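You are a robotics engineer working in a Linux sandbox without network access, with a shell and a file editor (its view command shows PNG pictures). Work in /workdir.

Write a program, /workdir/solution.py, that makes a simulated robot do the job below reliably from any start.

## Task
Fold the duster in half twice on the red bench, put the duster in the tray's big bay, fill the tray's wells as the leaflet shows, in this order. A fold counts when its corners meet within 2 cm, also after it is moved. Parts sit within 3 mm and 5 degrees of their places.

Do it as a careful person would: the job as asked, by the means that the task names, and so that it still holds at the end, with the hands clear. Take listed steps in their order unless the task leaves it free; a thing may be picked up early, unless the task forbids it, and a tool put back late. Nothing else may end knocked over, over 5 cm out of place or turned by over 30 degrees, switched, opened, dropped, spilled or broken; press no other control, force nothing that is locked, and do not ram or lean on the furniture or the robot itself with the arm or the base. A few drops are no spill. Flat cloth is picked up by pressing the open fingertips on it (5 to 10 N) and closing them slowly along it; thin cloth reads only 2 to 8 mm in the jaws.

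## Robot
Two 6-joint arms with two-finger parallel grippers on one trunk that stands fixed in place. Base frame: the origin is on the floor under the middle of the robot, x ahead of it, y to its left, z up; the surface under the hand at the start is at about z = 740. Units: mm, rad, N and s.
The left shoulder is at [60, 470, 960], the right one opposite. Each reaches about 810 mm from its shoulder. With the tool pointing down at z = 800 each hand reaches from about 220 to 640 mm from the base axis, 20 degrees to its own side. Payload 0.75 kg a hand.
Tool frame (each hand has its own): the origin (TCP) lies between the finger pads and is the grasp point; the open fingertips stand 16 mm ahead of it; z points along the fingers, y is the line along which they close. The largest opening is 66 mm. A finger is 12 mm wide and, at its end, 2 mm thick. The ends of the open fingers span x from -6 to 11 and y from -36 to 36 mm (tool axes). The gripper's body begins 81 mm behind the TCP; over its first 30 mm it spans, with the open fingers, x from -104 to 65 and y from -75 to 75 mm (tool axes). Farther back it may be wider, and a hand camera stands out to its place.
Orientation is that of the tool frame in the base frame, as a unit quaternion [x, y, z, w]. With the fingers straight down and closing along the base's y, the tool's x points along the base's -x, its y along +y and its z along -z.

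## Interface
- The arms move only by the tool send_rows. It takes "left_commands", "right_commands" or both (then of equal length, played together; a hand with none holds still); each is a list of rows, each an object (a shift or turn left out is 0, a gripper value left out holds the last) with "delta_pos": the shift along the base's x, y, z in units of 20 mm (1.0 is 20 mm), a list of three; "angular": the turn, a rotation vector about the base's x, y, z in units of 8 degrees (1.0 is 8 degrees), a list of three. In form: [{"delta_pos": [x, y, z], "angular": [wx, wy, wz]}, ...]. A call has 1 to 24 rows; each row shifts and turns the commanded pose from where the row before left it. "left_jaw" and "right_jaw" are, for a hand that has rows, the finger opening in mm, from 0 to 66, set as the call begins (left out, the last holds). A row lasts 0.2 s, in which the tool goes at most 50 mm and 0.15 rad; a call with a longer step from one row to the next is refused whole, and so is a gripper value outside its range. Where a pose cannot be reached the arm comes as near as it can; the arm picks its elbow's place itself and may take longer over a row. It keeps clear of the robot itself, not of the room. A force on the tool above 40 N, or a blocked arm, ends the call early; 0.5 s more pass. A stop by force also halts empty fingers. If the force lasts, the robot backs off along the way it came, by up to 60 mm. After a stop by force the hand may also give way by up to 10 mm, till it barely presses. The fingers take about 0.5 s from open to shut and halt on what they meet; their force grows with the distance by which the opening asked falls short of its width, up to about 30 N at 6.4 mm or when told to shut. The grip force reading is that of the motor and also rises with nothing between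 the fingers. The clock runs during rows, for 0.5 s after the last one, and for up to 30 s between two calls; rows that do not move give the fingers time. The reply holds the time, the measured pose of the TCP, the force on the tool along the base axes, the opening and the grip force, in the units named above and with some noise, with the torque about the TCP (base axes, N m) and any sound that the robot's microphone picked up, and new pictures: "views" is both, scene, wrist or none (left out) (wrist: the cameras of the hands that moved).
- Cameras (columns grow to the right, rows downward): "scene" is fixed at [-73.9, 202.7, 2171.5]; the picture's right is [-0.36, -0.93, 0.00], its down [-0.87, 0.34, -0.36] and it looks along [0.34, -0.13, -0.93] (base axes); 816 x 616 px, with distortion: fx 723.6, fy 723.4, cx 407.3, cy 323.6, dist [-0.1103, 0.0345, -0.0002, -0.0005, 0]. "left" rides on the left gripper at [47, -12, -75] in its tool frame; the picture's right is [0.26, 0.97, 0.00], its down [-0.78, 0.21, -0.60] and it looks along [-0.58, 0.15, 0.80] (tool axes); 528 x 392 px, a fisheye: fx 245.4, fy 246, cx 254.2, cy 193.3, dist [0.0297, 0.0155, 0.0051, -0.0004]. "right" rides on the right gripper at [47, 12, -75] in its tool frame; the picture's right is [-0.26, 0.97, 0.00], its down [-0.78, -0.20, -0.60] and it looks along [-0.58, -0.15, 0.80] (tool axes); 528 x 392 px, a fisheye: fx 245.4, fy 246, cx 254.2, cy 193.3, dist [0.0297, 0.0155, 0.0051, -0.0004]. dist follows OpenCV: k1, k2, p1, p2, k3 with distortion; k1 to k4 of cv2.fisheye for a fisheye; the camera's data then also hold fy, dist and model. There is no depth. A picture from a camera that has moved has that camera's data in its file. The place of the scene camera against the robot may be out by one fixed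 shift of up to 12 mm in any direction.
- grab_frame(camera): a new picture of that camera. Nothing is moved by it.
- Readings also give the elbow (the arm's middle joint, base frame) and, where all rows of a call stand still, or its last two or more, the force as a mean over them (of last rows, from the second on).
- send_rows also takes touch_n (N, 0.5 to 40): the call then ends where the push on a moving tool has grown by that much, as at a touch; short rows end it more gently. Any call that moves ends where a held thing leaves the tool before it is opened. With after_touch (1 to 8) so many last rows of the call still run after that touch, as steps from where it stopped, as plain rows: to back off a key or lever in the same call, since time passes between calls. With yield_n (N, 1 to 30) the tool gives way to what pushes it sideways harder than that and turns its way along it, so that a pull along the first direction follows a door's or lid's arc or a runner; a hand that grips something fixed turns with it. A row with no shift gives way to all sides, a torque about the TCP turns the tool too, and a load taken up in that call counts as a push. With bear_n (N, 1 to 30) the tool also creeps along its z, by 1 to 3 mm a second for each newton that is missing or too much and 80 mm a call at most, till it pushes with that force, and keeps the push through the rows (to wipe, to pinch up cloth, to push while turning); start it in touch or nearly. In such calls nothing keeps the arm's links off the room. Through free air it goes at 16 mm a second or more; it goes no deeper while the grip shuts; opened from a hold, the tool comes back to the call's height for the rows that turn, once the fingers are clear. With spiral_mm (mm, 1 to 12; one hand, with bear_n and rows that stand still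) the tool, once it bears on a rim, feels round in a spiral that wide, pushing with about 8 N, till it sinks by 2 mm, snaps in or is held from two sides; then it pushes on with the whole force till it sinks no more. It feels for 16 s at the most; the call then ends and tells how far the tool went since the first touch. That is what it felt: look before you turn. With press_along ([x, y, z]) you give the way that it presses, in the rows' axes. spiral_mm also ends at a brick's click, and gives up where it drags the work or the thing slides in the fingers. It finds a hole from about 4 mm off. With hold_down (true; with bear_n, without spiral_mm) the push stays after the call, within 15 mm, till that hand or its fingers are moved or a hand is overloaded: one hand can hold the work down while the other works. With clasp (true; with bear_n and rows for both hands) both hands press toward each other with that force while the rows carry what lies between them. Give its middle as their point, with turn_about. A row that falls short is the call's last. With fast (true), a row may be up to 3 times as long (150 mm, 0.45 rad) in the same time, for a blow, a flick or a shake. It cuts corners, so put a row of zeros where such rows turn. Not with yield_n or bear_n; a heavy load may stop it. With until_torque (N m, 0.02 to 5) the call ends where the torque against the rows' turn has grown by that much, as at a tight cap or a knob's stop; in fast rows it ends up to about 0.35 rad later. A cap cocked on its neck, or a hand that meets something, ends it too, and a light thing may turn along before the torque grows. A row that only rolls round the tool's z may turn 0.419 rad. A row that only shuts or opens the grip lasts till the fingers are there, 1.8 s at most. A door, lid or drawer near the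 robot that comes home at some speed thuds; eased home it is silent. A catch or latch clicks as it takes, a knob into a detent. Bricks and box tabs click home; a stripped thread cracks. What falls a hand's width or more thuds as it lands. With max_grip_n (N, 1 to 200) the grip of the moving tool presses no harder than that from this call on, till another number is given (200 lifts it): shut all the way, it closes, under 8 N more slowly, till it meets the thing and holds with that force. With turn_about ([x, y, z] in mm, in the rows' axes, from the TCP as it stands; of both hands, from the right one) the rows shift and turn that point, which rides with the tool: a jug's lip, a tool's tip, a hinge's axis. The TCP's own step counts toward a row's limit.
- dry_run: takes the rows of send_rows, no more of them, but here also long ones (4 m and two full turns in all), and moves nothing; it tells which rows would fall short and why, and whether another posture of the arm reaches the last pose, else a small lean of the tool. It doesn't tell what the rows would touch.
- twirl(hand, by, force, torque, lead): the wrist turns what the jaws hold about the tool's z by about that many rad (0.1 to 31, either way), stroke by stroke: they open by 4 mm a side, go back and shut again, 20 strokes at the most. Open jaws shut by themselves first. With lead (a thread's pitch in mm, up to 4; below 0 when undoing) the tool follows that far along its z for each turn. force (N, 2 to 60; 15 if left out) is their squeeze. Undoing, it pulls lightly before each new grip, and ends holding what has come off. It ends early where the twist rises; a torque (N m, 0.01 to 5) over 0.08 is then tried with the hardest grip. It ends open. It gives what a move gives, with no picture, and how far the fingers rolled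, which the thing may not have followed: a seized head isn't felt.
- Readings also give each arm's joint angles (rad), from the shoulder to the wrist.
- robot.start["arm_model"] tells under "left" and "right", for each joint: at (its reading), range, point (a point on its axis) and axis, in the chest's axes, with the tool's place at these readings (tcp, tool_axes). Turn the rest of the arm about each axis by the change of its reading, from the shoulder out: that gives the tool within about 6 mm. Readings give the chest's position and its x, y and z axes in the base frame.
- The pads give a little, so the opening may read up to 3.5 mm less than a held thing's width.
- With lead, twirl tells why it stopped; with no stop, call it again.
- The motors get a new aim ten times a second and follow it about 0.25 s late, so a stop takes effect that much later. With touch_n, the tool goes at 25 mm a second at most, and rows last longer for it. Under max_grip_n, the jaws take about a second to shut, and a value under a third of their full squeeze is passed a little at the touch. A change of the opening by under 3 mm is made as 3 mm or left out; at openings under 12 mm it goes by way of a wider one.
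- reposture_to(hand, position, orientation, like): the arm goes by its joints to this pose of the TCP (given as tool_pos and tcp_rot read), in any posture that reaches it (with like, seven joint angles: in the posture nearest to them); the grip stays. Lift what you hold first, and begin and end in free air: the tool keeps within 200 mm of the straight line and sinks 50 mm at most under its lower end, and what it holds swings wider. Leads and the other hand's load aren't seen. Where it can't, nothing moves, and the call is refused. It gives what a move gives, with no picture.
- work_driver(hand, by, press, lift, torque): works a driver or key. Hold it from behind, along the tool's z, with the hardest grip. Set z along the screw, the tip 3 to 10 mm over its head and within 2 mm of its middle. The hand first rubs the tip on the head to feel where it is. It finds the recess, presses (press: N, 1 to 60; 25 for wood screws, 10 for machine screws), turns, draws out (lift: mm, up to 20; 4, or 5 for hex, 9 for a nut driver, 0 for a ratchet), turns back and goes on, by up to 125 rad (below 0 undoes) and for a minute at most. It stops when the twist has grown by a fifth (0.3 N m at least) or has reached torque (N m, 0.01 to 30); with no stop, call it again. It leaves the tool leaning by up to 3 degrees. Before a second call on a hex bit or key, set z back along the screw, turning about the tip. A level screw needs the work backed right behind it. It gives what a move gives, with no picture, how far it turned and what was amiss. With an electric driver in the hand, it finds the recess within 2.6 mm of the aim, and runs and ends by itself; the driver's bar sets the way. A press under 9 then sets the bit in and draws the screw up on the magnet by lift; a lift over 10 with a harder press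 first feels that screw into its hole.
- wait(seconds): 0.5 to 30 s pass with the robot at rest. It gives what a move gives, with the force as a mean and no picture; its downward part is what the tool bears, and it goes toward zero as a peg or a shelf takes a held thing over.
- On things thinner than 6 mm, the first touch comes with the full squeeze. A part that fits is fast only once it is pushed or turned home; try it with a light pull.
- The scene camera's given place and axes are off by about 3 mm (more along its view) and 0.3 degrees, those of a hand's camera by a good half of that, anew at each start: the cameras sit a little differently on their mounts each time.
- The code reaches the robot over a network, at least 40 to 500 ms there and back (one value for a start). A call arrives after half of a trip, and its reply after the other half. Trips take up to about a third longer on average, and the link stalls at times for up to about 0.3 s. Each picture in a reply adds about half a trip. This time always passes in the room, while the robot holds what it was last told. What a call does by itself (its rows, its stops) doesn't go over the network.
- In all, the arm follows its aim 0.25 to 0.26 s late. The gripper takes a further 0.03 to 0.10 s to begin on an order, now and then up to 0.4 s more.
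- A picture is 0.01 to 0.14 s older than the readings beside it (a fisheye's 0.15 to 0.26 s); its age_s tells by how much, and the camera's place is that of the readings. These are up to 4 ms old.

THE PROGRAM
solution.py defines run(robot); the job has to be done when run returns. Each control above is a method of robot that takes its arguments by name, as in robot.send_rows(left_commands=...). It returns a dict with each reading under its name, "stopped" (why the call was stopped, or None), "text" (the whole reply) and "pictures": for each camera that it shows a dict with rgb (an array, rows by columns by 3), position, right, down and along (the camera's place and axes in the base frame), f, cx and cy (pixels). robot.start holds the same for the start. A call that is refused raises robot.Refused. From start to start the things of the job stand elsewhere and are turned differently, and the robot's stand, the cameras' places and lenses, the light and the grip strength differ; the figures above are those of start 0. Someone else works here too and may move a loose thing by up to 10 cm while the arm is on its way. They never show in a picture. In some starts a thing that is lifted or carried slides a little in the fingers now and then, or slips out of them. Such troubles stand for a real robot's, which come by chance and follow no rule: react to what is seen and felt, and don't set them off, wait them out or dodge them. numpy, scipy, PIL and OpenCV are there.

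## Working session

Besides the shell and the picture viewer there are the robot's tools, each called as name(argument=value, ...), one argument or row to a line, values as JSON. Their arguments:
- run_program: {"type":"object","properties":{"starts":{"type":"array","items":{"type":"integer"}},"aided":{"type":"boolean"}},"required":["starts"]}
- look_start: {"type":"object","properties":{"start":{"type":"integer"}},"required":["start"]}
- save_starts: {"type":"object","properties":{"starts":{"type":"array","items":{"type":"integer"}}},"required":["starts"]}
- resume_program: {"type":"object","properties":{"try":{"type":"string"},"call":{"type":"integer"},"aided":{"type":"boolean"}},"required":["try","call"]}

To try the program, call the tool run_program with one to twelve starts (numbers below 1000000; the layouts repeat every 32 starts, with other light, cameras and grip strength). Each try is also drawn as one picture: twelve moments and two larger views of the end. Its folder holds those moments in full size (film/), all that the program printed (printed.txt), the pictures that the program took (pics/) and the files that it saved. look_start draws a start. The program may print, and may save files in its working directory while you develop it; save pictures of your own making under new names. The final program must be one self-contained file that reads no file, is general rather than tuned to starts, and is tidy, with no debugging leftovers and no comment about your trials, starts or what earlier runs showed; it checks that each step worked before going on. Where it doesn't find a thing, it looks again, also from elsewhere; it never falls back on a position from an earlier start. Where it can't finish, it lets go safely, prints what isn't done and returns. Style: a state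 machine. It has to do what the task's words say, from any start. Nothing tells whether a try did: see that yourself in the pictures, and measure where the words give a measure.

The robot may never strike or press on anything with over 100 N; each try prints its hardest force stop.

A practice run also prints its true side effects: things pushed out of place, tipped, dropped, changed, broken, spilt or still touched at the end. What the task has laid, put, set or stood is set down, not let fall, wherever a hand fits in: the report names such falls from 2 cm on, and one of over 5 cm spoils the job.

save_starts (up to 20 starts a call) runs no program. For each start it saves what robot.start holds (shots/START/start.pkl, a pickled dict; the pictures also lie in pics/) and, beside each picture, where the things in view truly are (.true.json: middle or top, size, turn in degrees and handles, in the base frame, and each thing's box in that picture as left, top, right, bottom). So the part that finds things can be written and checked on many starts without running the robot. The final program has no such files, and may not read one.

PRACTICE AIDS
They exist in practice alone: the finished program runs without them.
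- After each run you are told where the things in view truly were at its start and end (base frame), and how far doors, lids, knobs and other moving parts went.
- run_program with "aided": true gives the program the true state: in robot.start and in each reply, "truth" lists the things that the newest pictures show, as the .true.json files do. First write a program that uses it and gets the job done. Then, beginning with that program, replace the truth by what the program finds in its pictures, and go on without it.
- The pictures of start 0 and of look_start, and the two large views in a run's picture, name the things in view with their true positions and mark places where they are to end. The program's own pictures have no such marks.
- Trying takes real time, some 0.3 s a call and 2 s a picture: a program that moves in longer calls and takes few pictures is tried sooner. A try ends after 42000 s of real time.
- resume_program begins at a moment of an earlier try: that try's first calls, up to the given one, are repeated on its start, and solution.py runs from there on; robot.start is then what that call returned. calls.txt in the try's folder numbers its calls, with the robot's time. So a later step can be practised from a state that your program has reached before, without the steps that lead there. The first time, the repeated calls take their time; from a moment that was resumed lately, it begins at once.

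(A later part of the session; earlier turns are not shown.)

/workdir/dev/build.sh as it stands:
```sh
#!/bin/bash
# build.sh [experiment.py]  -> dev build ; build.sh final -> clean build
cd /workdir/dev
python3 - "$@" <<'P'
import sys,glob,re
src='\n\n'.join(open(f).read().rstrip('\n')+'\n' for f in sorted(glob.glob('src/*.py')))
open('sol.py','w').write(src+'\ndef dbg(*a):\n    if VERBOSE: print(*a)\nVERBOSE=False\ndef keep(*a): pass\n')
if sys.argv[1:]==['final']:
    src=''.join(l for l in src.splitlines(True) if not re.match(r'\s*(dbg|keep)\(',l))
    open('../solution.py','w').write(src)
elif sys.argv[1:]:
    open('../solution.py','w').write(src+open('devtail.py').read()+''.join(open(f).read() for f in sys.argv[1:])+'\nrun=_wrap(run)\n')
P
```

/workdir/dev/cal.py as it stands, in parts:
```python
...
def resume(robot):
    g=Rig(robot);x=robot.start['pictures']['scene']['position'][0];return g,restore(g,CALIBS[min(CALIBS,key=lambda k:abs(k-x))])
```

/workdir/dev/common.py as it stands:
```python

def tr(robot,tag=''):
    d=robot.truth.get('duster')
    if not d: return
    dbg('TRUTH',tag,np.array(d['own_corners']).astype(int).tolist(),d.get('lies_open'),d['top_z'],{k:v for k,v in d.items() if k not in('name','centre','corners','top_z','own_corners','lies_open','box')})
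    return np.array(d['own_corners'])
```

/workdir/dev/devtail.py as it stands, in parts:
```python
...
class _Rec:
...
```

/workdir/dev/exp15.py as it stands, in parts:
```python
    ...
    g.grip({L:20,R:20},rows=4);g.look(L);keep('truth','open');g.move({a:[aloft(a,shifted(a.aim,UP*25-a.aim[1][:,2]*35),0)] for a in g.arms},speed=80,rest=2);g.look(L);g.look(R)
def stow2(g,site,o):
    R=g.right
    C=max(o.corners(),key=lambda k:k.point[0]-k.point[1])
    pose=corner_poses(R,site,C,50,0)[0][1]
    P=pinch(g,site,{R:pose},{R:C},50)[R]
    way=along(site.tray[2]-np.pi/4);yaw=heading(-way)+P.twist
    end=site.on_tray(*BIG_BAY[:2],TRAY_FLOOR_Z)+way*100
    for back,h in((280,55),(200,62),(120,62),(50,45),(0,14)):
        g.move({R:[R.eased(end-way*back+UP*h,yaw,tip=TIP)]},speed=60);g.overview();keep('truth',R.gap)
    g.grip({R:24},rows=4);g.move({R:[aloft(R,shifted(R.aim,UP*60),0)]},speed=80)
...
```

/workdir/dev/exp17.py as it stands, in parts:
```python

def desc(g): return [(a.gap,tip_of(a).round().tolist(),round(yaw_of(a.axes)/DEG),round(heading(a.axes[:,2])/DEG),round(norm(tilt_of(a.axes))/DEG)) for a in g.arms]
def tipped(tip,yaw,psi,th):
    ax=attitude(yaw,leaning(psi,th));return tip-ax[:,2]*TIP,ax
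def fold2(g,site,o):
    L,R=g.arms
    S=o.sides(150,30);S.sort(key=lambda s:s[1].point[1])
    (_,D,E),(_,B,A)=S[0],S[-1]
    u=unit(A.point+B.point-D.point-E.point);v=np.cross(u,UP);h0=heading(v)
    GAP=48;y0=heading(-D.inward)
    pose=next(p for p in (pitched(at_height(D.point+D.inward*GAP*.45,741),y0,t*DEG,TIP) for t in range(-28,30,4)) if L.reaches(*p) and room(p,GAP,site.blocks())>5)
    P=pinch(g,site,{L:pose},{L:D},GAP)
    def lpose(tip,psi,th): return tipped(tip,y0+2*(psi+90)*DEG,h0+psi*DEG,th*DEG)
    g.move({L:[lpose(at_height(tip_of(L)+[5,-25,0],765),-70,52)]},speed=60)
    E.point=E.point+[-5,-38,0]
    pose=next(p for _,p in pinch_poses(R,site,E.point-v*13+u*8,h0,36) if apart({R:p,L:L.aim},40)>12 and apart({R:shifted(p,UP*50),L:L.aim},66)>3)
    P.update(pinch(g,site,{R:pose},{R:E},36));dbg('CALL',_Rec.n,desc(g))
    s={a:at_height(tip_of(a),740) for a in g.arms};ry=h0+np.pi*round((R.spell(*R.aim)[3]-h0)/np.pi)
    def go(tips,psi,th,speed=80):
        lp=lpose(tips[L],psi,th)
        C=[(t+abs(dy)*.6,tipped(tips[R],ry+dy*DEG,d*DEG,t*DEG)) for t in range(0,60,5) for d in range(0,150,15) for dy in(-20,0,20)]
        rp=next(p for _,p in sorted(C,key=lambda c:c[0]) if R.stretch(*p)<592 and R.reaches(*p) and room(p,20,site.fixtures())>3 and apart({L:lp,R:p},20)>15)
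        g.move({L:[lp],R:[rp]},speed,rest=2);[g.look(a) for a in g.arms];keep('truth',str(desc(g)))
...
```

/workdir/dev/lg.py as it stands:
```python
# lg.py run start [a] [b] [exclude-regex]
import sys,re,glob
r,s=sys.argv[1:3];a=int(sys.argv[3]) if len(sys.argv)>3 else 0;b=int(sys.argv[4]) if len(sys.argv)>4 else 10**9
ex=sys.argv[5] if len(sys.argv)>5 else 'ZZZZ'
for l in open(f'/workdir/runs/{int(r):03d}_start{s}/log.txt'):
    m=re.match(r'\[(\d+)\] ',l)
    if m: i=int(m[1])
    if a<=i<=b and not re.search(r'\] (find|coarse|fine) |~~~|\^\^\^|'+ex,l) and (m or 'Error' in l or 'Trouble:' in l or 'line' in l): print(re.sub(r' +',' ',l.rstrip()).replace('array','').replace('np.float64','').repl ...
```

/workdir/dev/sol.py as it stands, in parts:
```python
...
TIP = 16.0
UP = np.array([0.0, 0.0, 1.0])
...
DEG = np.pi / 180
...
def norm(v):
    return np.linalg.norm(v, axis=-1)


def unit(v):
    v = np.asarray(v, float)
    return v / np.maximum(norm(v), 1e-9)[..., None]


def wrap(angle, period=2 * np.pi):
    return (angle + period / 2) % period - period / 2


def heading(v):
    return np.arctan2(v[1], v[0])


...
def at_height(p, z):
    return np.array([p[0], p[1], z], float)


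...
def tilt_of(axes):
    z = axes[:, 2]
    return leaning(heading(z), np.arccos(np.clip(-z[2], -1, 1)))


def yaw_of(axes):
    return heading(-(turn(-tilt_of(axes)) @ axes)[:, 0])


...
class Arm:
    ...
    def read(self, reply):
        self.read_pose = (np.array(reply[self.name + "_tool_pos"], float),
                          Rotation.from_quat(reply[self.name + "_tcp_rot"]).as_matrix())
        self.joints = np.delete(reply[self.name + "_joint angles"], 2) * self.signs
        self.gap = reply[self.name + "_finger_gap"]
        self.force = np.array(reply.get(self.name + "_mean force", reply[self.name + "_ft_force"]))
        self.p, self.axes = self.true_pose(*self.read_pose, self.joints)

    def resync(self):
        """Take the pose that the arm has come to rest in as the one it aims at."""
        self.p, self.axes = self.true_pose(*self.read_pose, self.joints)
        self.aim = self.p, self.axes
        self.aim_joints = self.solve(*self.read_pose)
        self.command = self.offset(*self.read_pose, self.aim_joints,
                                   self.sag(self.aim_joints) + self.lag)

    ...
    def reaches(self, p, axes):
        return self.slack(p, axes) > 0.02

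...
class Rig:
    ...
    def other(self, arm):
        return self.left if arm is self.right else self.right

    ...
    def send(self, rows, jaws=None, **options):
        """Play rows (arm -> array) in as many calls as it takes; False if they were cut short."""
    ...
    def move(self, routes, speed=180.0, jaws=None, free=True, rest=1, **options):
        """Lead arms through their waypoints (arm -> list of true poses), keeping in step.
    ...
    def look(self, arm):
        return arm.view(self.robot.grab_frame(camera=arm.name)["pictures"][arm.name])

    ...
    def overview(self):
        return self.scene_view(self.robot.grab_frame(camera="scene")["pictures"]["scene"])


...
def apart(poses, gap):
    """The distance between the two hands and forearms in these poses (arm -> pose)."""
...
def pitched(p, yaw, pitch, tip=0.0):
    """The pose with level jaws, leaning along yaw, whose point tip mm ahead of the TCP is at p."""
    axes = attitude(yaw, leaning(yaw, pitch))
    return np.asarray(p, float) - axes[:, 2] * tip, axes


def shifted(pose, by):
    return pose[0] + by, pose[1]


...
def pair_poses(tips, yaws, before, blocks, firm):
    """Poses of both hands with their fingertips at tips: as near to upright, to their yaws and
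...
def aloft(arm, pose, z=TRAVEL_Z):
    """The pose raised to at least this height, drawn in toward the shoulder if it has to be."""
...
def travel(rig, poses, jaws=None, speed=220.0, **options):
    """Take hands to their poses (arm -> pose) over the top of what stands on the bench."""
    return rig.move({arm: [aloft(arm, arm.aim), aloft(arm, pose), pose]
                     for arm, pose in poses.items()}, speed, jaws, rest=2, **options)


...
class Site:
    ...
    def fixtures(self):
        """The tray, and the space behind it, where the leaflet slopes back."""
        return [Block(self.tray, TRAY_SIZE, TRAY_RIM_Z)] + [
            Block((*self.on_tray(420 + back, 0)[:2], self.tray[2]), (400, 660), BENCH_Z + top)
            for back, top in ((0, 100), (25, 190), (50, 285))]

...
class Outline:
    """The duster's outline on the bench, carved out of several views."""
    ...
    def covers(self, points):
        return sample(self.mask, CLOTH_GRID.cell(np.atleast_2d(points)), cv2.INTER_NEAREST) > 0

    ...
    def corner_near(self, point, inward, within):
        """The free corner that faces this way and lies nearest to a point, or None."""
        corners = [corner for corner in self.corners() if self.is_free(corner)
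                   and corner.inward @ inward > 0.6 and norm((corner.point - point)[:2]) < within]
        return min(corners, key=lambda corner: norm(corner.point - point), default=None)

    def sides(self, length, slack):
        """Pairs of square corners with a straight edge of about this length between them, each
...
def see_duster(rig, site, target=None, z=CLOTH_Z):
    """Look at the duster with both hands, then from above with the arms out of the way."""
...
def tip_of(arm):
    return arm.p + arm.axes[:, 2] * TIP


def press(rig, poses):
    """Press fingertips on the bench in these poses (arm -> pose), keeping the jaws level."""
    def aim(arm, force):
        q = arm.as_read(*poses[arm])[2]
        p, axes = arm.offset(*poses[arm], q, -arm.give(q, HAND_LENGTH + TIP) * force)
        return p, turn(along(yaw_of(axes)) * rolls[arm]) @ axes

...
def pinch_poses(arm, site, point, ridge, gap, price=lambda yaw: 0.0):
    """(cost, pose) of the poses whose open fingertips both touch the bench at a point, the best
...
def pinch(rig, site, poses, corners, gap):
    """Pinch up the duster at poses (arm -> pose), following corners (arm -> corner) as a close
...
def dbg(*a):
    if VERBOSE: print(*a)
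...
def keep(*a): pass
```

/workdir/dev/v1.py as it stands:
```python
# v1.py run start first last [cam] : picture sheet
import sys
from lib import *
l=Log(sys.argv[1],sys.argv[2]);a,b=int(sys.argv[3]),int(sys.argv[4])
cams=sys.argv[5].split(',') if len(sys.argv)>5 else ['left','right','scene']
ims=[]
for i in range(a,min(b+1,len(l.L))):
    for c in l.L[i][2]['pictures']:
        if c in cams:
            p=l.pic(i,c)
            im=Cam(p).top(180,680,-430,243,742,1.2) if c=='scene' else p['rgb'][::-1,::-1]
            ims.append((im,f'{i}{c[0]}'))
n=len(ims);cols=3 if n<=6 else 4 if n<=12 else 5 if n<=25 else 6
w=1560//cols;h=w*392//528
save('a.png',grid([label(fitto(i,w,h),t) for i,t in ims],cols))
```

```bash
cd /workdir/dev; python3 lg.py 31 26 6 999 'press '; python3 v1.py 31 26 7 99
```

```text
[8] close look left [-2.7 -1.7 0. ] 94
[11] pressed [('l',-137,4,([-0.4,-0.8,-1.3]),([ 3.,-6.,13.]),(([20.8,-0.4]),180))]
[14] pinched [2.1] ['']
[14] TRUTH pinched [[323,246,741],[324,242,743],[339,-43,770],[334,-42,758]] 0.47 [ 5. 13.]
[17] close look right [-1.4 1.6 0. ] 95
[19] pressed [('r',0,7,([-0.6,-0.4,1.5]),([-6.,-5.,11.]),(([14.8,4.9]),-132))]
[22] pinched [2.1] ['']
[22] TRUTH pinched [[316,206,741],[315,201,743],[350,-53,798],[353,-63,795]] 0.46 [ 5. 11.]
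[22] CALL 24 [(2.1,[361.0,-62.0,775.0],-97,-70,52),(2.1,[464.0,-81.0,749.0],0,-175,8)]
[23] TRUTH [[316,206,741],[315,201,743],[350,-53,798],[353,-63,795]] 0.46 798.00 {}
[26] TRUTH [(2.1,[359.0,-105.0,797.0],-107,-75,53),(2.1,[462.0,-106.0,795.0],0,89,10)] [[310,166,741],[309,161,743],[348,-96,820],[360,-143,741]] 0.46 [5.]
[29] TRUTH [(2.1,[360.0,-134.0,848.0],-127,-85,59),(2.1,[461.0,-135.0,863.0],0,104,10)] [[319,101,741],[318,96,743],[348,-120,869],[446,-136,766]] 0.38 [5.]
[30] >> left hand out of reach,approached as far as the arm can: row 6 (row 6: joint 6 at its end (1 is at the shoulder); short by 16.0 mm and 0.017 rad)
[32] TRUTH [(2.1,[362.0,-61.0,862.0],-127,-85,64),(2.1,[462.0,-46.0,868.0],0,99,6)] [[318,95,741],[318,90,743],[350,-46,882],[457,-61,774]] 0.31 [5.]
[33] TRUTH [[318,95,741],[318,90,743],[350,-46,882],[457,-61,773]] 0.31 882.00 {}
[34] >> left hand out of reach,approached as far as the arm can: row 1 (row 1: joint 6 at its end (1 is at the shoulder); short by 8.0 mm and 0.035 rad)
[36] TRUTH [(2.1,[361.0,-56.0,861.0],-125,-85,64),(2.1,[460.0,-33.0,858.0],0,88,6)] [[318,95,741],[318,90,743],[349,-41,882],[459,-50,765]] 0.30 [5.]
[37] >> left hand out of reach,approached as far as the arm can: row 2 (row 2: joint 6 at its end (1 is at the shoulder); short by 15.0 mm and 0.087 rad)
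[39] TRUTH [(2.1,[362.0,-44.0,854.0],-119,-82,63),(2.1,[457.0,-11.0,841.0],0,70,9)] [[318,95,741],[318,90,743],[350,-30,875],[459,-41,754]] 0.29 [5.]
[40] >> left hand out of reach,approached as far as the arm can: row 3 (row 3: joint 6 at its end (1 is at the shoulder); short by 9.0 mm and 0.052 rad)
[42] TRUTH [(2.1,[366.0,-34.0,860.0],-113,-78,62),(2.1,[453.0,2.0,823.0],0,60,11)] [[318,95,741],[318,90,743],[353,-21,882],[455,-37,753]] 0.29 [5.]
[45] TRUTH open [[318,95,741],[318,90,743],[300,27,756],[456,-36,750]] 0.30 [ 5. 67.]
[53] see 0.31 [180. 187.7] [(351,-90,95),(503,-42,98),(474,118,92),(323,93,92),(307,21,101)]
[53] TRUTH [[318,95,741],[318,90,743],[300,27,756],[456,-36,750]] 0.30 [ 5. 67.]
[53] CALL 55
[56] close look right [-1.7 -1.5 0. ] 99
[59] pressed [('r',162,14,([1.3,2. ,1.7]),([-6.,-7.,9.]),(([22.4,-1.5]),14))]
[62] pinched [2.7] ['']
[62] TRUTH pinched [[336,98,741],[337,96,743],[304,34,750],[447,-29,771]] 0.26 [3.]
[64] TRUTH 2.70 [[380,-8,741],[380,-10,742],[322,-48,750],[329,-166,777]] 0.22 [ 2. 70.]
[66] TRUTH 2.70 [[421,-67,741],[421,-70,742],[379,-108,749],[355,-129,741]] 0.20 [ 3. 59. 57. 33.]
[68] TRUTH 2.70 [[460,-123,741],[457,-126,743],[398,-164,778],[382,-189,777]] 0.23 [ 5. 30.]
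[70] TRUTH 2.70 [[496,-176,780],[494,-184,780],[443,-227,759],[429,-250,752]] 0.23 [ 8. 70. 28.]
[72] TRUTH 2.70 [[524,-198,749],[520,-205,751],[465,-257,760],[453,-281,751]] 0.26 [ 8. 28.]
[80] see 0.28 [174.6 195.5] [(463,-390,99),(613,-390,86),(638,-249,105),(520,-202,102),(471,-262,157),(452,-286,143)]
[80] TRUTH [[523,-198,749],[520,-205,751],[466,-256,760],[453,-280,752]] 0.27 [ 8. 28.]
```

View /workdir/tmp/a.png

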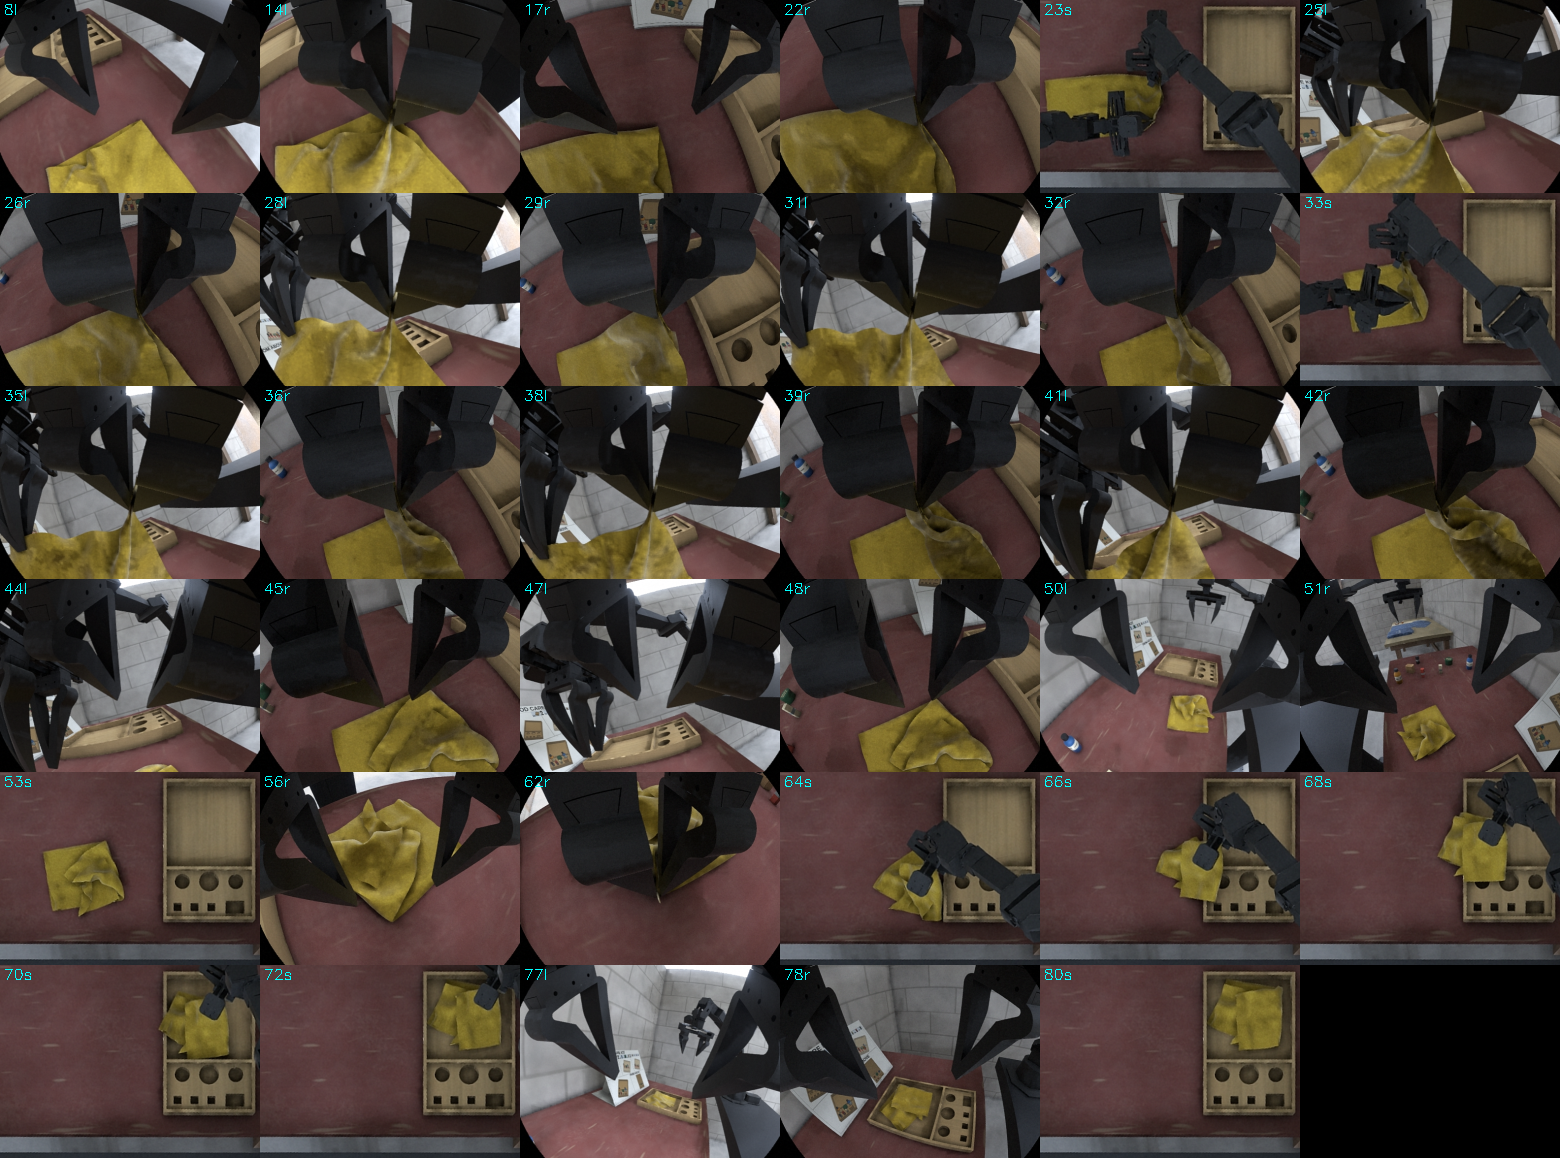

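```bash
cd /workdir/dev; cat > exp18.py <<'E'

def run(robot):
    global PRESS_N
    g,site=resume(robot);L,R=g.arms
    def C(): g.overview();return np.array(robot.truth['duster']['own_corners'])
    for (a,y,F,grip) in ((L,215,25,40),(R,0,10,3),(L,150,20,3),(R,60,4,40),(L,215,10,200)):
        pose=next(p for p in (pitched([375,y,741],0,t*DEG,TIP) for t in range(0,50,5)) if a.reaches(*p))
        travel(g,{a:shifted(pose,UP*20),g.other(a):g.other(a).rest},jaws={a:40});c0=C()
        PRESS_N=min(F,8.5);press(g,{a:pose})
        if F>9: g.send({a:np.zeros((10,6))},bear_n=F-4)
        f=a.force.round();g.grip({a:0},rows=6 if grip>8 else 24,max_grip_n=grip);g1=a.gap;t=robot.last['t']
        g.grip({a:0},rows=4,max_grip_n=200);c1=C();g2=a.gap;a.resync()
        g.move({a:[shifted(pose,UP*35)]},speed=60);g.look(a);c2=C()
        dbg(a.name,F,grip,f,g1,g2,a.gap,'\n[99] ',(c1-c0).round().tolist(),'\n[99] ',(c2-c0).round().tolist())
        g.move({a:[shifted(pose,UP*6)]},speed=60);g.grip({a:12},rows=3);g.move({a:[shifted(pose,-UP*3)]},speed=60,free=False);g.grip({a:46},rows=5)
        g.move({a:[shifted(pose,UP*60)]},speed=60);g.look(a)
E
./build.sh common.py cal.py exp18.py
```

```text
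(no output)
```

resume_program(
  try="024_start26",
  call=210,
  aided=true,
)

```text
start 26: the program ran to its end; ended at 563 s after 81 calls; force stops 0; side effects: none; picture: runs/032_start26/film.png
truly, at the start (base frame, mm): duster middle [457.0, 16.0, 755.0], its own corners [[454.0, 121.0, 741.0], [462.0, 9.0, 741.0], [518.0, -122.0, 744.0], [423.0, 57.0, 741.0]], 24% lying open; red bench top [590.0, 0.0, 740.0], turned -90.0 degrees; tray's big bay top [531.0, -305.0, 748.0], turned -90.0 degrees; oil bottle middle [310.0, 277.0, 785.0], turned -172.0 degrees; beeswax tin middle [637.0, 425.0, 758.0], turned -25.0 degrees; soap bottle middle [734.0, 329.0, 785.0], turned 58.0 degrees; red filler stick middle [385.0, 264.0, 768.0], turned -122.0 degrees; cream filler stick middle [552.0, 263.0, 768.0], turned -63.0 degrees; cork rubber middle [392.0, 422.0, 765.0], turned -34.0 degrees; wooden kit tray middle [468.0, -305.0, 756.0], turned -90.0 degrees
truly, at the end (base frame, mm): duster middle [380.0, 109.0, 744.0], its own corners [[305.0, 251.0, 741.0], [308.0, 243.0, 743.0], [288.0, -10.0, 751.0], [299.0, -28.0, 741.0]], 47% lying open; red bench top [590.0, 0.0, 740.0], turned -90.0 degrees; tray's big bay top [531.0, -305.0, 748.0], turned -90.0 degrees; oil bottle middle [320.0, 342.0, 785.0], turned -159.0 degrees; beeswax tin middle [637.0, 425.0, 758.0], turned -25.0 degrees; soap bottle middle [734.0, 329.0, 785.0], turned 58.0 degrees; black filler stick middle [449.0, 508.0, 768.0], turned 47.0 degrees; red filler stick middle [457.0, 343.0, 768.0], turned -109.0 degrees; cream filler stick middle [558.0, 343.0, 768.0], turned -13.0 degrees; cork rubber middle [392.0, 422.0, 765.0], turned -34.0 degrees;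 wooden kit tray middle [468.0, -305.0, 756.0], turned -90.0 degrees
```

```bash
cd /workdir/dev; python3 lg.py 32 26 0 999 'press '; python3 v1.py 32 26 2 199 left,right
```

```text
[10] left 25 40 [-5. 4. 23.] 2.50 2.50 2.30
[99] [[7.0,-14.0,3.0],[10.0,-20.0,15.0],[-9.0,20.0,-2.0],[-8.0,20.0,0.0]]
[99] [[-10.0,-12.0,14.0],[9.0,-8.0,7.0],[-10.0,24.0,-2.0],[-9.0,25.0,0.0]]
[26] right 10 3 [-5. -8. 9.] 8.20 1.90 1.90
[99] [[0.0,0.0,0.0],[0.0,0.0,0.0],[9.0,6.0,6.0],[2.0,12.0,0.0]]
[99] [[1.0,-1.0,0.0],[-6.0,-4.0,1.0],[-1.0,-6.0,16.0],[-4.0,-10.0,0.0]]
[42] left 20 3 [-6. 6. 17.] 33.00 7.80 2.10
[99] [[-10.0,-30.0,0.0],[-9.0,-30.0,0.0],[-9.0,8.0,2.0],[-6.0,9.0,0.0]]
[99] [[-15.0,-23.0,0.0],[-15.0,-23.0,1.0],[-35.0,21.0,-5.0],[-11.0,17.0,0.0]]
[57] right 4 40 [-4. -8. 11.] 3.40 3.40 1.90
[99] [[0.0,1.0,0.0],[0.0,1.0,0.0],[-5.0,38.0,3.0],[-11.0,32.0,0.0]]
[99] [[-11.0,-5.0,0.0],[-12.0,-6.0,-1.0],[-20.0,30.0,-5.0],[-20.0,17.0,0.0]]
[73] left 10 200 [-2. 4. 9.] 3.40 3.40 1.90
[99] [[4.0,-3.0,0.0],[10.0,-8.0,25.0],[0.0,0.0,0.0],[0.0,0.0,0.0]]
[99] [[-1.0,-1.0,0.0],[3.0,-20.0,51.0],[0.0,-2.0,0.0],[1.0,-2.0,0.0]]
```

View /workdir/tmp/a.png

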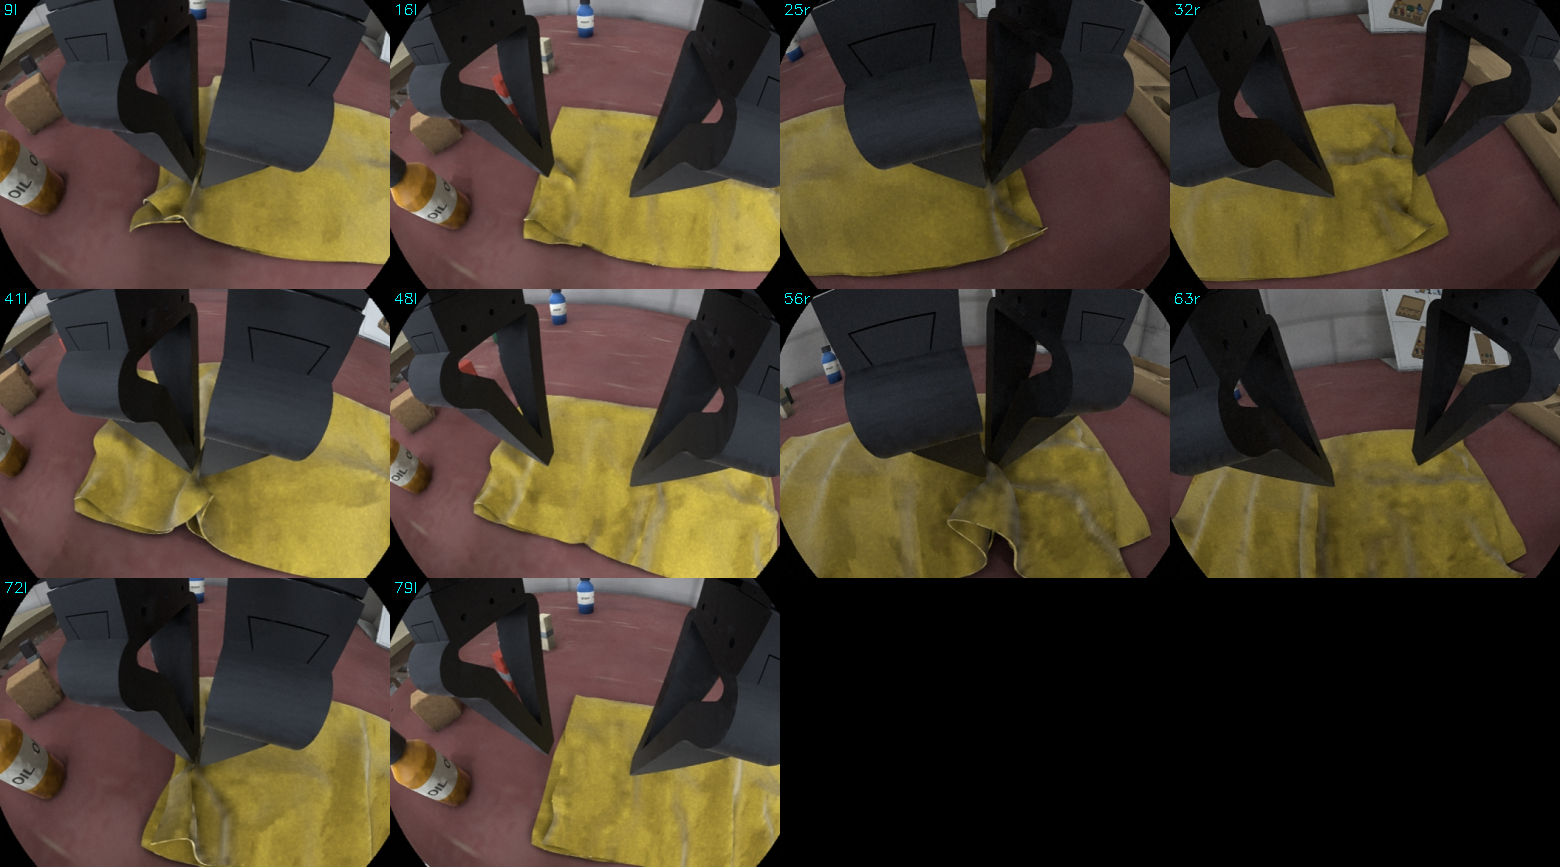

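```bash
cd /workdir/dev; cat > exp19.py <<'E'

def run(robot):
    g,site=resume(robot);L,R=g.arms
    o=see_duster(g,site)
    _,a,b=min(o.sides(305,30),key=lambda s:s[1].point[0]+s[2].point[0]);K={L:a,R:b}
    def rel():
        C=np.array(robot.truth['duster']['own_corners'])
        return [((min(C,key=lambda c:norm(c-tip_of(a)))-at_height(tip_of(a),740))@np.array([v,u*a.side,UP]).T).round().tolist() for a in g.arms]
    for gap,IN,spread in ((30,8,0),(24,15,0),(24,15,1),(20,6,0)):
        u=unit(K[L].point-K[R].point);v=np.cross(u,UP)
        P={a:next(p for p in (pitched(at_height(K[a].point+v*IN-u*a.side*13,741),heading(-u*a.side),t*DEG,TIP) for t in range(0,50,5)) if a.reaches(*p)) for a in K}
        dbg('VAR',gap,IN,spread)
        try: pinch(g,site,P,K,gap)
        except Trouble as e: dbg(e)
        dbg('held',rel());P={a:shifted(a.aim,-UP*20) for a in K}
        g.move({a:[shifted(P[a],UP*90+v*50),shifted(P[a],UP*30+v*15),shifted(P[a],UP*5+v*8)] for a in P},speed=80,rest=2);[g.look(a) for a in P];dbg('down',rel(),L.gap,R.gap)
        if spread: g.move({a:[shifted(P[a],-UP*3+v*8)] for a in P},speed=60,free=False)
        g.grip({L:gap+2,R:gap+2},rows=4);[a.resync() for a in P];g.move({a:[shifted(a.aim,UP*45)] for a in P},speed=60);g.grip({L:66,R:66})
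        K={a:Outline([g.look(a)],site).corner_near(K[a].point,K[a].inward,40) or K[a] for a in K};dbg('open',rel())
E
./build.sh common.py cal.py exp19.py
```

```text
(no output)
```

resume_program(
  try="014_start1",
  call=128,
  aided=true,
)

```text
start 1: the program ran to its end; ended at 264 s after 7 calls; force stops 0; side effects: none; picture: runs/033_start1/film.png
truly, at the start (base frame, mm): duster middle [446.0, 19.0, 756.0], its own corners [[381.0, 109.0, 741.0], [427.0, 23.0, 740.0], [535.0, -111.0, 741.0], [404.0, 47.0, 755.0]], 25% lying open; red bench top [590.0, 0.0, 740.0], turned -90.0 degrees; tray's big bay top [531.0, -305.0, 748.0], turned -90.0 degrees; oil bottle middle [349.0, 535.0, 785.0], turned -66.0 degrees; beeswax tin middle [296.0, 302.0, 758.0], turned 84.0 degrees; soap bottle middle [503.0, 524.0, 785.0], turned -138.0 degrees; black filler stick middle [569.0, 447.0, 768.0], turned 129.0 degrees; red filler stick middle [766.0, 416.0, 768.0], turned 10.0 degrees; cream filler stick middle [461.0, 318.0, 768.0], turned -81.0 degrees; cork rubber middle [309.0, 435.0, 765.0], turned -19.0 degrees; wooden kit tray middle [468.0, -305.0, 756.0], turned -90.0 degrees
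truly, at the end (base frame, mm): duster middle [486.0, 22.0, 742.0], its own corners [[325.0, 173.0, 742.0], [597.0, 174.0, 771.0], [589.0, -126.0, 742.0], [349.0, -133.0, 757.0]], 89% lying open; red bench top [590.0, 0.0, 740.0], turned -90.0 degrees; tray's big bay top [531.0, -305.0, 748.0], turned -90.0 degrees; oil bottle middle [349.0, 535.0, 785.0], turned -66.0 degrees; beeswax tin middle [296.0, 302.0, 758.0], turned 84.0 degrees; soap bottle middle [503.0, 524.0, 785.0], turned -138.0 degrees; black filler stick middle [569.0, 447.0, 768.0], turned 129.0 degrees; red filler stick middle [766.0, 416.0, 768.0], turned 10.0 degrees; cream filler stick middle [461.0, 318.0, 768.0], turned -81.0 degrees; cork rubber middle [309.0, 435.0, 765.0], turned -19.0 degrees; wooden kit tray middle [468.0, -305.0, 756.0], turned -90.0 degrees
^^^^^^^^^^^^^^^^^^^^^^^^^^^^^^^^^^^^^^^^^^^^^^^^^^^^^^^^^^^^^^^^^^^^^^^^^^^^^^^^^^^^^
StopIteration
```

```bash
cd /workdir/dev; python3 lg.py 33 1 0 999 'press |TRUTH pin'; python3 v1.py 33 1 6 199 left,right
```

```text
[5] see 0.93 [292.1 318.5] [(339,-127,122),(616,-117,84),(608,182,94),(318,177,88)]
[5] TRUTH [[325,173,742],[597,174,771],[589,-126,742],[349,-133,757]] 0.89 []
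[5] Traceback (most recent call last):
 File "solution.py",line 2079,in run
 File "solution.py",line 2115,in runTraceback (most recent call last):
  File "/workdir/dev/v1.py", line 15, in <module>
    save('a.png',grid([label(fitto(i,w,h),t) for i,t in ims],cols))
                 ~~~~^^^^^^^^^^^^^^^^^^^^^^^^^^^^^^^^^^^^^^^^^^^^^
  File "/workdir/dev/lib.py", line 42, in grid
    return np.vstack([np.hstack(ims[i:i+n]) for i in range(0,len(ims),n)])
           ~~~~~~~~~^^^^^^^^^^^^^^^^^^^^^^^^^^^^^^^^^^^^^^^^^^^^^^^^^^^^^^
    return _nx.concatenate(arrs, 0, dtype=dtype, casting=casting)
           ~~~~~~~~~~~~~~~^^^^^^^^^^^^^^^^^^^^^^^^^^^^^^^^^^^^^^^
ValueError: need at least one array to concatenate
```

View /workdir/tmp/a.png

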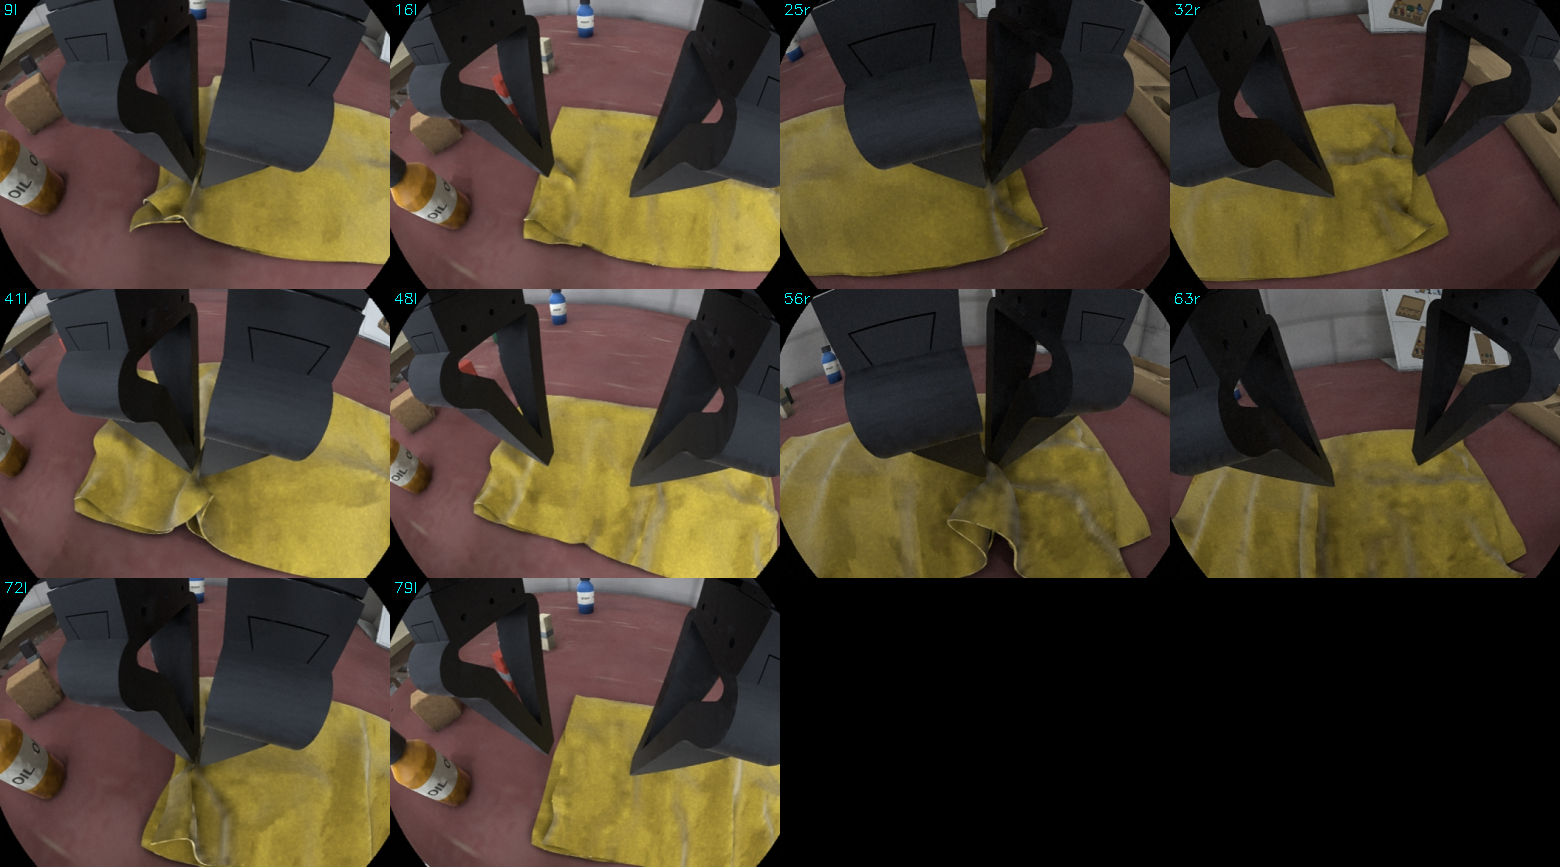

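```bash
cd /workdir/dev; python3 - <<'E'
s=open('exp15.py').read()
b=s.index('def stow2')
s='''
def desc(g): return [(a.gap,tip_of(a).round().tolist(),round(yaw_of(a.axes)/DEG),round(heading(a.axes[:,2])/DEG),round(norm(tilt_of(a.axes))/DEG)) for a in g.arms]
def fold2(g,site,o):
    global PRESS_N
    L,R=g.arms
    S=o.sides(150,30);S.sort(key=lambda s:s[1].point[1])
    (_,D,E),(_,B,A)=S[0],S[-1]
    M=(A.point+D.point)/2;C=(B.point+E.point)/2;v=unit(C-M);h0=heading(v);GAP=40;PRESS_N=12
    line=M+np.arange(-40,200)[:,None]*v;line=line[o.covers(line)];M,C=line[0],line[-1];dbg(M,C)
    PL=pinch_poses(L,site,C-v*24,h0,GAP,lambda y:10*wrap(y-h0,np.pi)**2)[:30];PR=pinch_poses(R,site,M+v*20,h0,GAP,lambda y:10*wrap(y-h0)**2)[:30]
    P=next({L:a[1],R:b[1]} for a,b in sorted(itertools.product(PL,PR),key=lambda p:p[0][0]+p[1][0]) if apart({L:a[1],R:b[1]},GAP)>18)
    g.move({a:[shifted(P[a],UP*130+[0,a.side*120,0])] for a in P})
    pinch(g,site,P,{},GAP);dbg('CALL',_Rec.n)
    s={a:at_height(tip_of(a),740) for a in g.arms};yaws={a:yaw_of(a.axes)-wrap(yaw_of(a.axes)-h0,np.pi) for a in g.arms}
    def go(y,h,speed=70):
        p=pair_poses({a:np.array([s[a][0],y,740+h]) for a in s},yaws,{a:a.aim for a in g.arms},site.fixtures(),[])
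        g.move({a:[p[a]] for a in p},speed,rest=2);[g.look(a) for a in g.arms];keep('truth',str(desc(g)))
    y=M[1]
    for dy,h in ((0,70),(0,130),(0,175),(-10,135),(-50,100),(-110,50),(-160,20),(-175,8)): go(y+dy,h)
    g.grip({L:20,R:20},rows=4);g.look(R);keep('truth','open');g.move({a:[aloft(a,shifted(a.aim,UP*25-a.aim[1][:,2]*35),0)] for a in g.arms},speed=80,rest=2);g.look(L);g.look(R)
'''+s[b:]
open('exp20.py','w').write(s)
E
./build.sh common.py cal.py exp20.py
```

```text
(no output)
```

resume_program(
  try="024_start26",
  call=210,
  aided=true,
)

```text
start 26: the program ran to its end; ended at 536 s after 79 calls; force stops 0; side effects: none; picture: runs/034_start26/film.png
truly, at the start (base frame, mm): duster middle [457.0, 16.0, 755.0], its own corners [[454.0, 121.0, 741.0], [462.0, 9.0, 741.0], [518.0, -122.0, 744.0], [423.0, 57.0, 741.0]], 24% lying open; red bench top [590.0, 0.0, 740.0], turned -90.0 degrees; tray's big bay top [531.0, -305.0, 748.0], turned -90.0 degrees; oil bottle middle [310.0, 277.0, 785.0], turned -172.0 degrees; beeswax tin middle [637.0, 425.0, 758.0], turned -25.0 degrees; soap bottle middle [734.0, 329.0, 785.0], turned 58.0 degrees; red filler stick middle [385.0, 264.0, 768.0], turned -122.0 degrees; cream filler stick middle [552.0, 263.0, 768.0], turned -63.0 degrees; cork rubber middle [392.0, 422.0, 765.0], turned -34.0 degrees; wooden kit tray middle [468.0, -305.0, 756.0], turned -90.0 degrees
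truly, at the end (base frame, mm): duster middle [559.0, -321.0, 758.0], its own corners [[536.0, -219.0, 753.0], [496.0, -241.0, 750.0], [467.0, -260.0, 749.0], [539.0, -226.0, 751.0]], 24% lying open; red bench top [590.0, 0.0, 740.0], turned -90.0 degrees; tray's big bay top [531.0, -305.0, 748.0], turned -90.0 degrees; oil bottle middle [320.0, 342.0, 785.0], turned -159.0 degrees; beeswax tin middle [637.0, 425.0, 758.0], turned -25.0 degrees; soap bottle middle [734.0, 329.0, 785.0], turned 58.0 degrees; black filler stick middle [449.0, 508.0, 768.0], turned 47.0 degrees; red filler stick middle [457.0, 343.0, 768.0], turned -109.0 degrees; cream filler stick middle [558.0, 343.0, 768.0], turned -13.0 degrees; cork rubber middle [392.0, 422.0, 765.0], turned -34.0 degrees; wooden kit tray middle [468.0, -305.0, 756.0], turned -90.0 degrees
```

```bash
cd /workdir/dev; python3 lg.py 34 26 0 999 'press '; python3 v1.py 34 26 10 199
```

```text
[5] see 0.52 [159.9 321.4] [(342,-49,95),(487,-50,98),(490,265,102),(339,264,97)]
[5] TRUTH [[332,264,741],[333,260,743],[340,-46,748],[341,-49,741]] 0.50 [5. 8.]
[5] [339. 107.3 742. ] [496. 107.5 742. ]
[12] pressed [('l',0,7,([-1.6,-0.4,-0.6]),([-5.,3.,13.]),False),('r',24,36,([2.2,3. ,6.6]),([-3.,-8.,13.]),False)]
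[16] pinched [2.5,1.7] ['','']
[16] TRUTH pinched [[336,252,741],[338,248,743],[331,-25,746],[343,-34,741]] 0.45 [ 5. 16.]
[16] CALL 18
[19] TRUTH [(2.5,[468.0,108.0,810.0],2,180,10),(1.7,[360.0,110.0,817.0],0,12,36)] [[345,228,741],[347,227,743],[313,22,741],[341,1,741]] 0.37 [ 3. 35.]
[22] TRUTH [(2.5,[468.0,108.0,869.0],1,180,10),(1.7,[359.0,107.0,863.0],0,10,36)] [[365,180,741],[366,181,741],[325,95,745],[362,61,741]] 0.17 [ 1. 50.]
[25] TRUTH [(2.5,[469.0,105.0,916.0],2,-163,8),(1.7,[359.0,108.0,916.0],0,13,37)] [[391,114,741],[360,112,767],[330,95,780],[396,102,741]] 0.09 [41. 13. 37. 46.]
[28] TRUTH [(2.5,[469.0,98.0,880.0],1,-168,8),(1.7,[361.0,96.0,879.0],0,11,36)] [[390,114,744],[368,108,741],[331,72,745],[402,108,741]] 0.11 [23. 14. 52. 34.]
[31] TRUTH [(2.5,[467.0,57.0,844.0],3,-133,8),(1.7,[359.0,56.0,836.0],0,-1,36)] [[390,114,744],[365,113,741],[334,56,741],[402,108,741]] 0.17 [25. 14. 65. 37.]
[34] TRUTH [(2.5,[469.0,-6.0,790.0],0,-65,11),(1.7,[358.0,-3.0,791.0],7,1,42)] [[391,116,744],[361,118,741],[334,55,742],[402,108,741]] 0.23 [30. 14. 69. 42.]
[37] TRUTH [(2.5,[468.0,-52.0,762.0],1,-72,24),(1.7,[359.0,-52.0,760.0],-6,7,39)] [[391,106,742],[361,103,741],[330,50,742],[401,98,741]] 0.27 [30. 13. 61. 40.]
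[40] TRUTH [(2.5,[469.0,-68.0,748.0],8,-72,30),(1.7,[359.0,-67.0,749.0],-2,9,38)] [[397,99,745],[364,85,741],[330,52,742],[402,95,742]] 0.27 [36. 7. 47. 39.]
[42] TRUTH open [[396,99,745],[362,87,741],[330,52,742],[402,95,742]] 0.27 [36. 8. 47. 41.]
[50] see 0.28 [174.3 188. ] [(338,-74,103),(485,-71,118),(402,100,117),(362,85,76),(332,51,110)]
[50] TRUTH [[395,101,745],[359,89,741],[328,55,742],[401,98,742]] 0.28 [38. 7. 46. 43.]
[50] CALL 52
[52] close look right [3.6 3.4 0. ] 109
[56] pressed [('r',122,0,([0.9,0.5,1.3]),([-0.,-1.,19.]),(([22.1,-5. ]),-10))]
[59] pinched [2.5] ['']
[59] TRUTH pinched [[403,98,744],[361,82,741],[331,47,741],[411,93,742]] 0.26 [45. 10. 46. 51.]
[61] TRUTH 2.50 [[425,-38,743],[377,-26,741],[334,-41,741],[428,-47,742]] 0.22 [50. 10. 46. 55.]
[63] TRUTH 2.50 [[451,-97,742],[410,-94,741],[374,-105,741],[457,-105,742]] 0.20 [41. 10. 38. 48.]
[65] TRUTH 2.50 [[485,-147,741],[443,-162,744],[408,-162,760],[486,-153,741]] 0.21 [45. 6. 38. 44.]
[67] TRUTH 2.50 [[521,-198,771],[476,-203,750],[446,-220,749],[522,-198,754]] 0.22 [50. 17. 34. 46.]
[69] TRUTH 2.50 [[538,-220,753],[496,-241,750],[468,-261,749],[541,-227,750]] 0.23 [47. 8. 34. 47.]
[77] see 0.27 [174.2 193.5] [(472,-379,89),(633,-400,103),(653,-279,127),(540,-219,98),(498,-239,123),(467,-262,92)]
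[77] TRUTH [[536,-219,753],[496,-241,750],[467,-260,749],[539,-226,751]] 0.24 [46. 8. 35. 46.]
```

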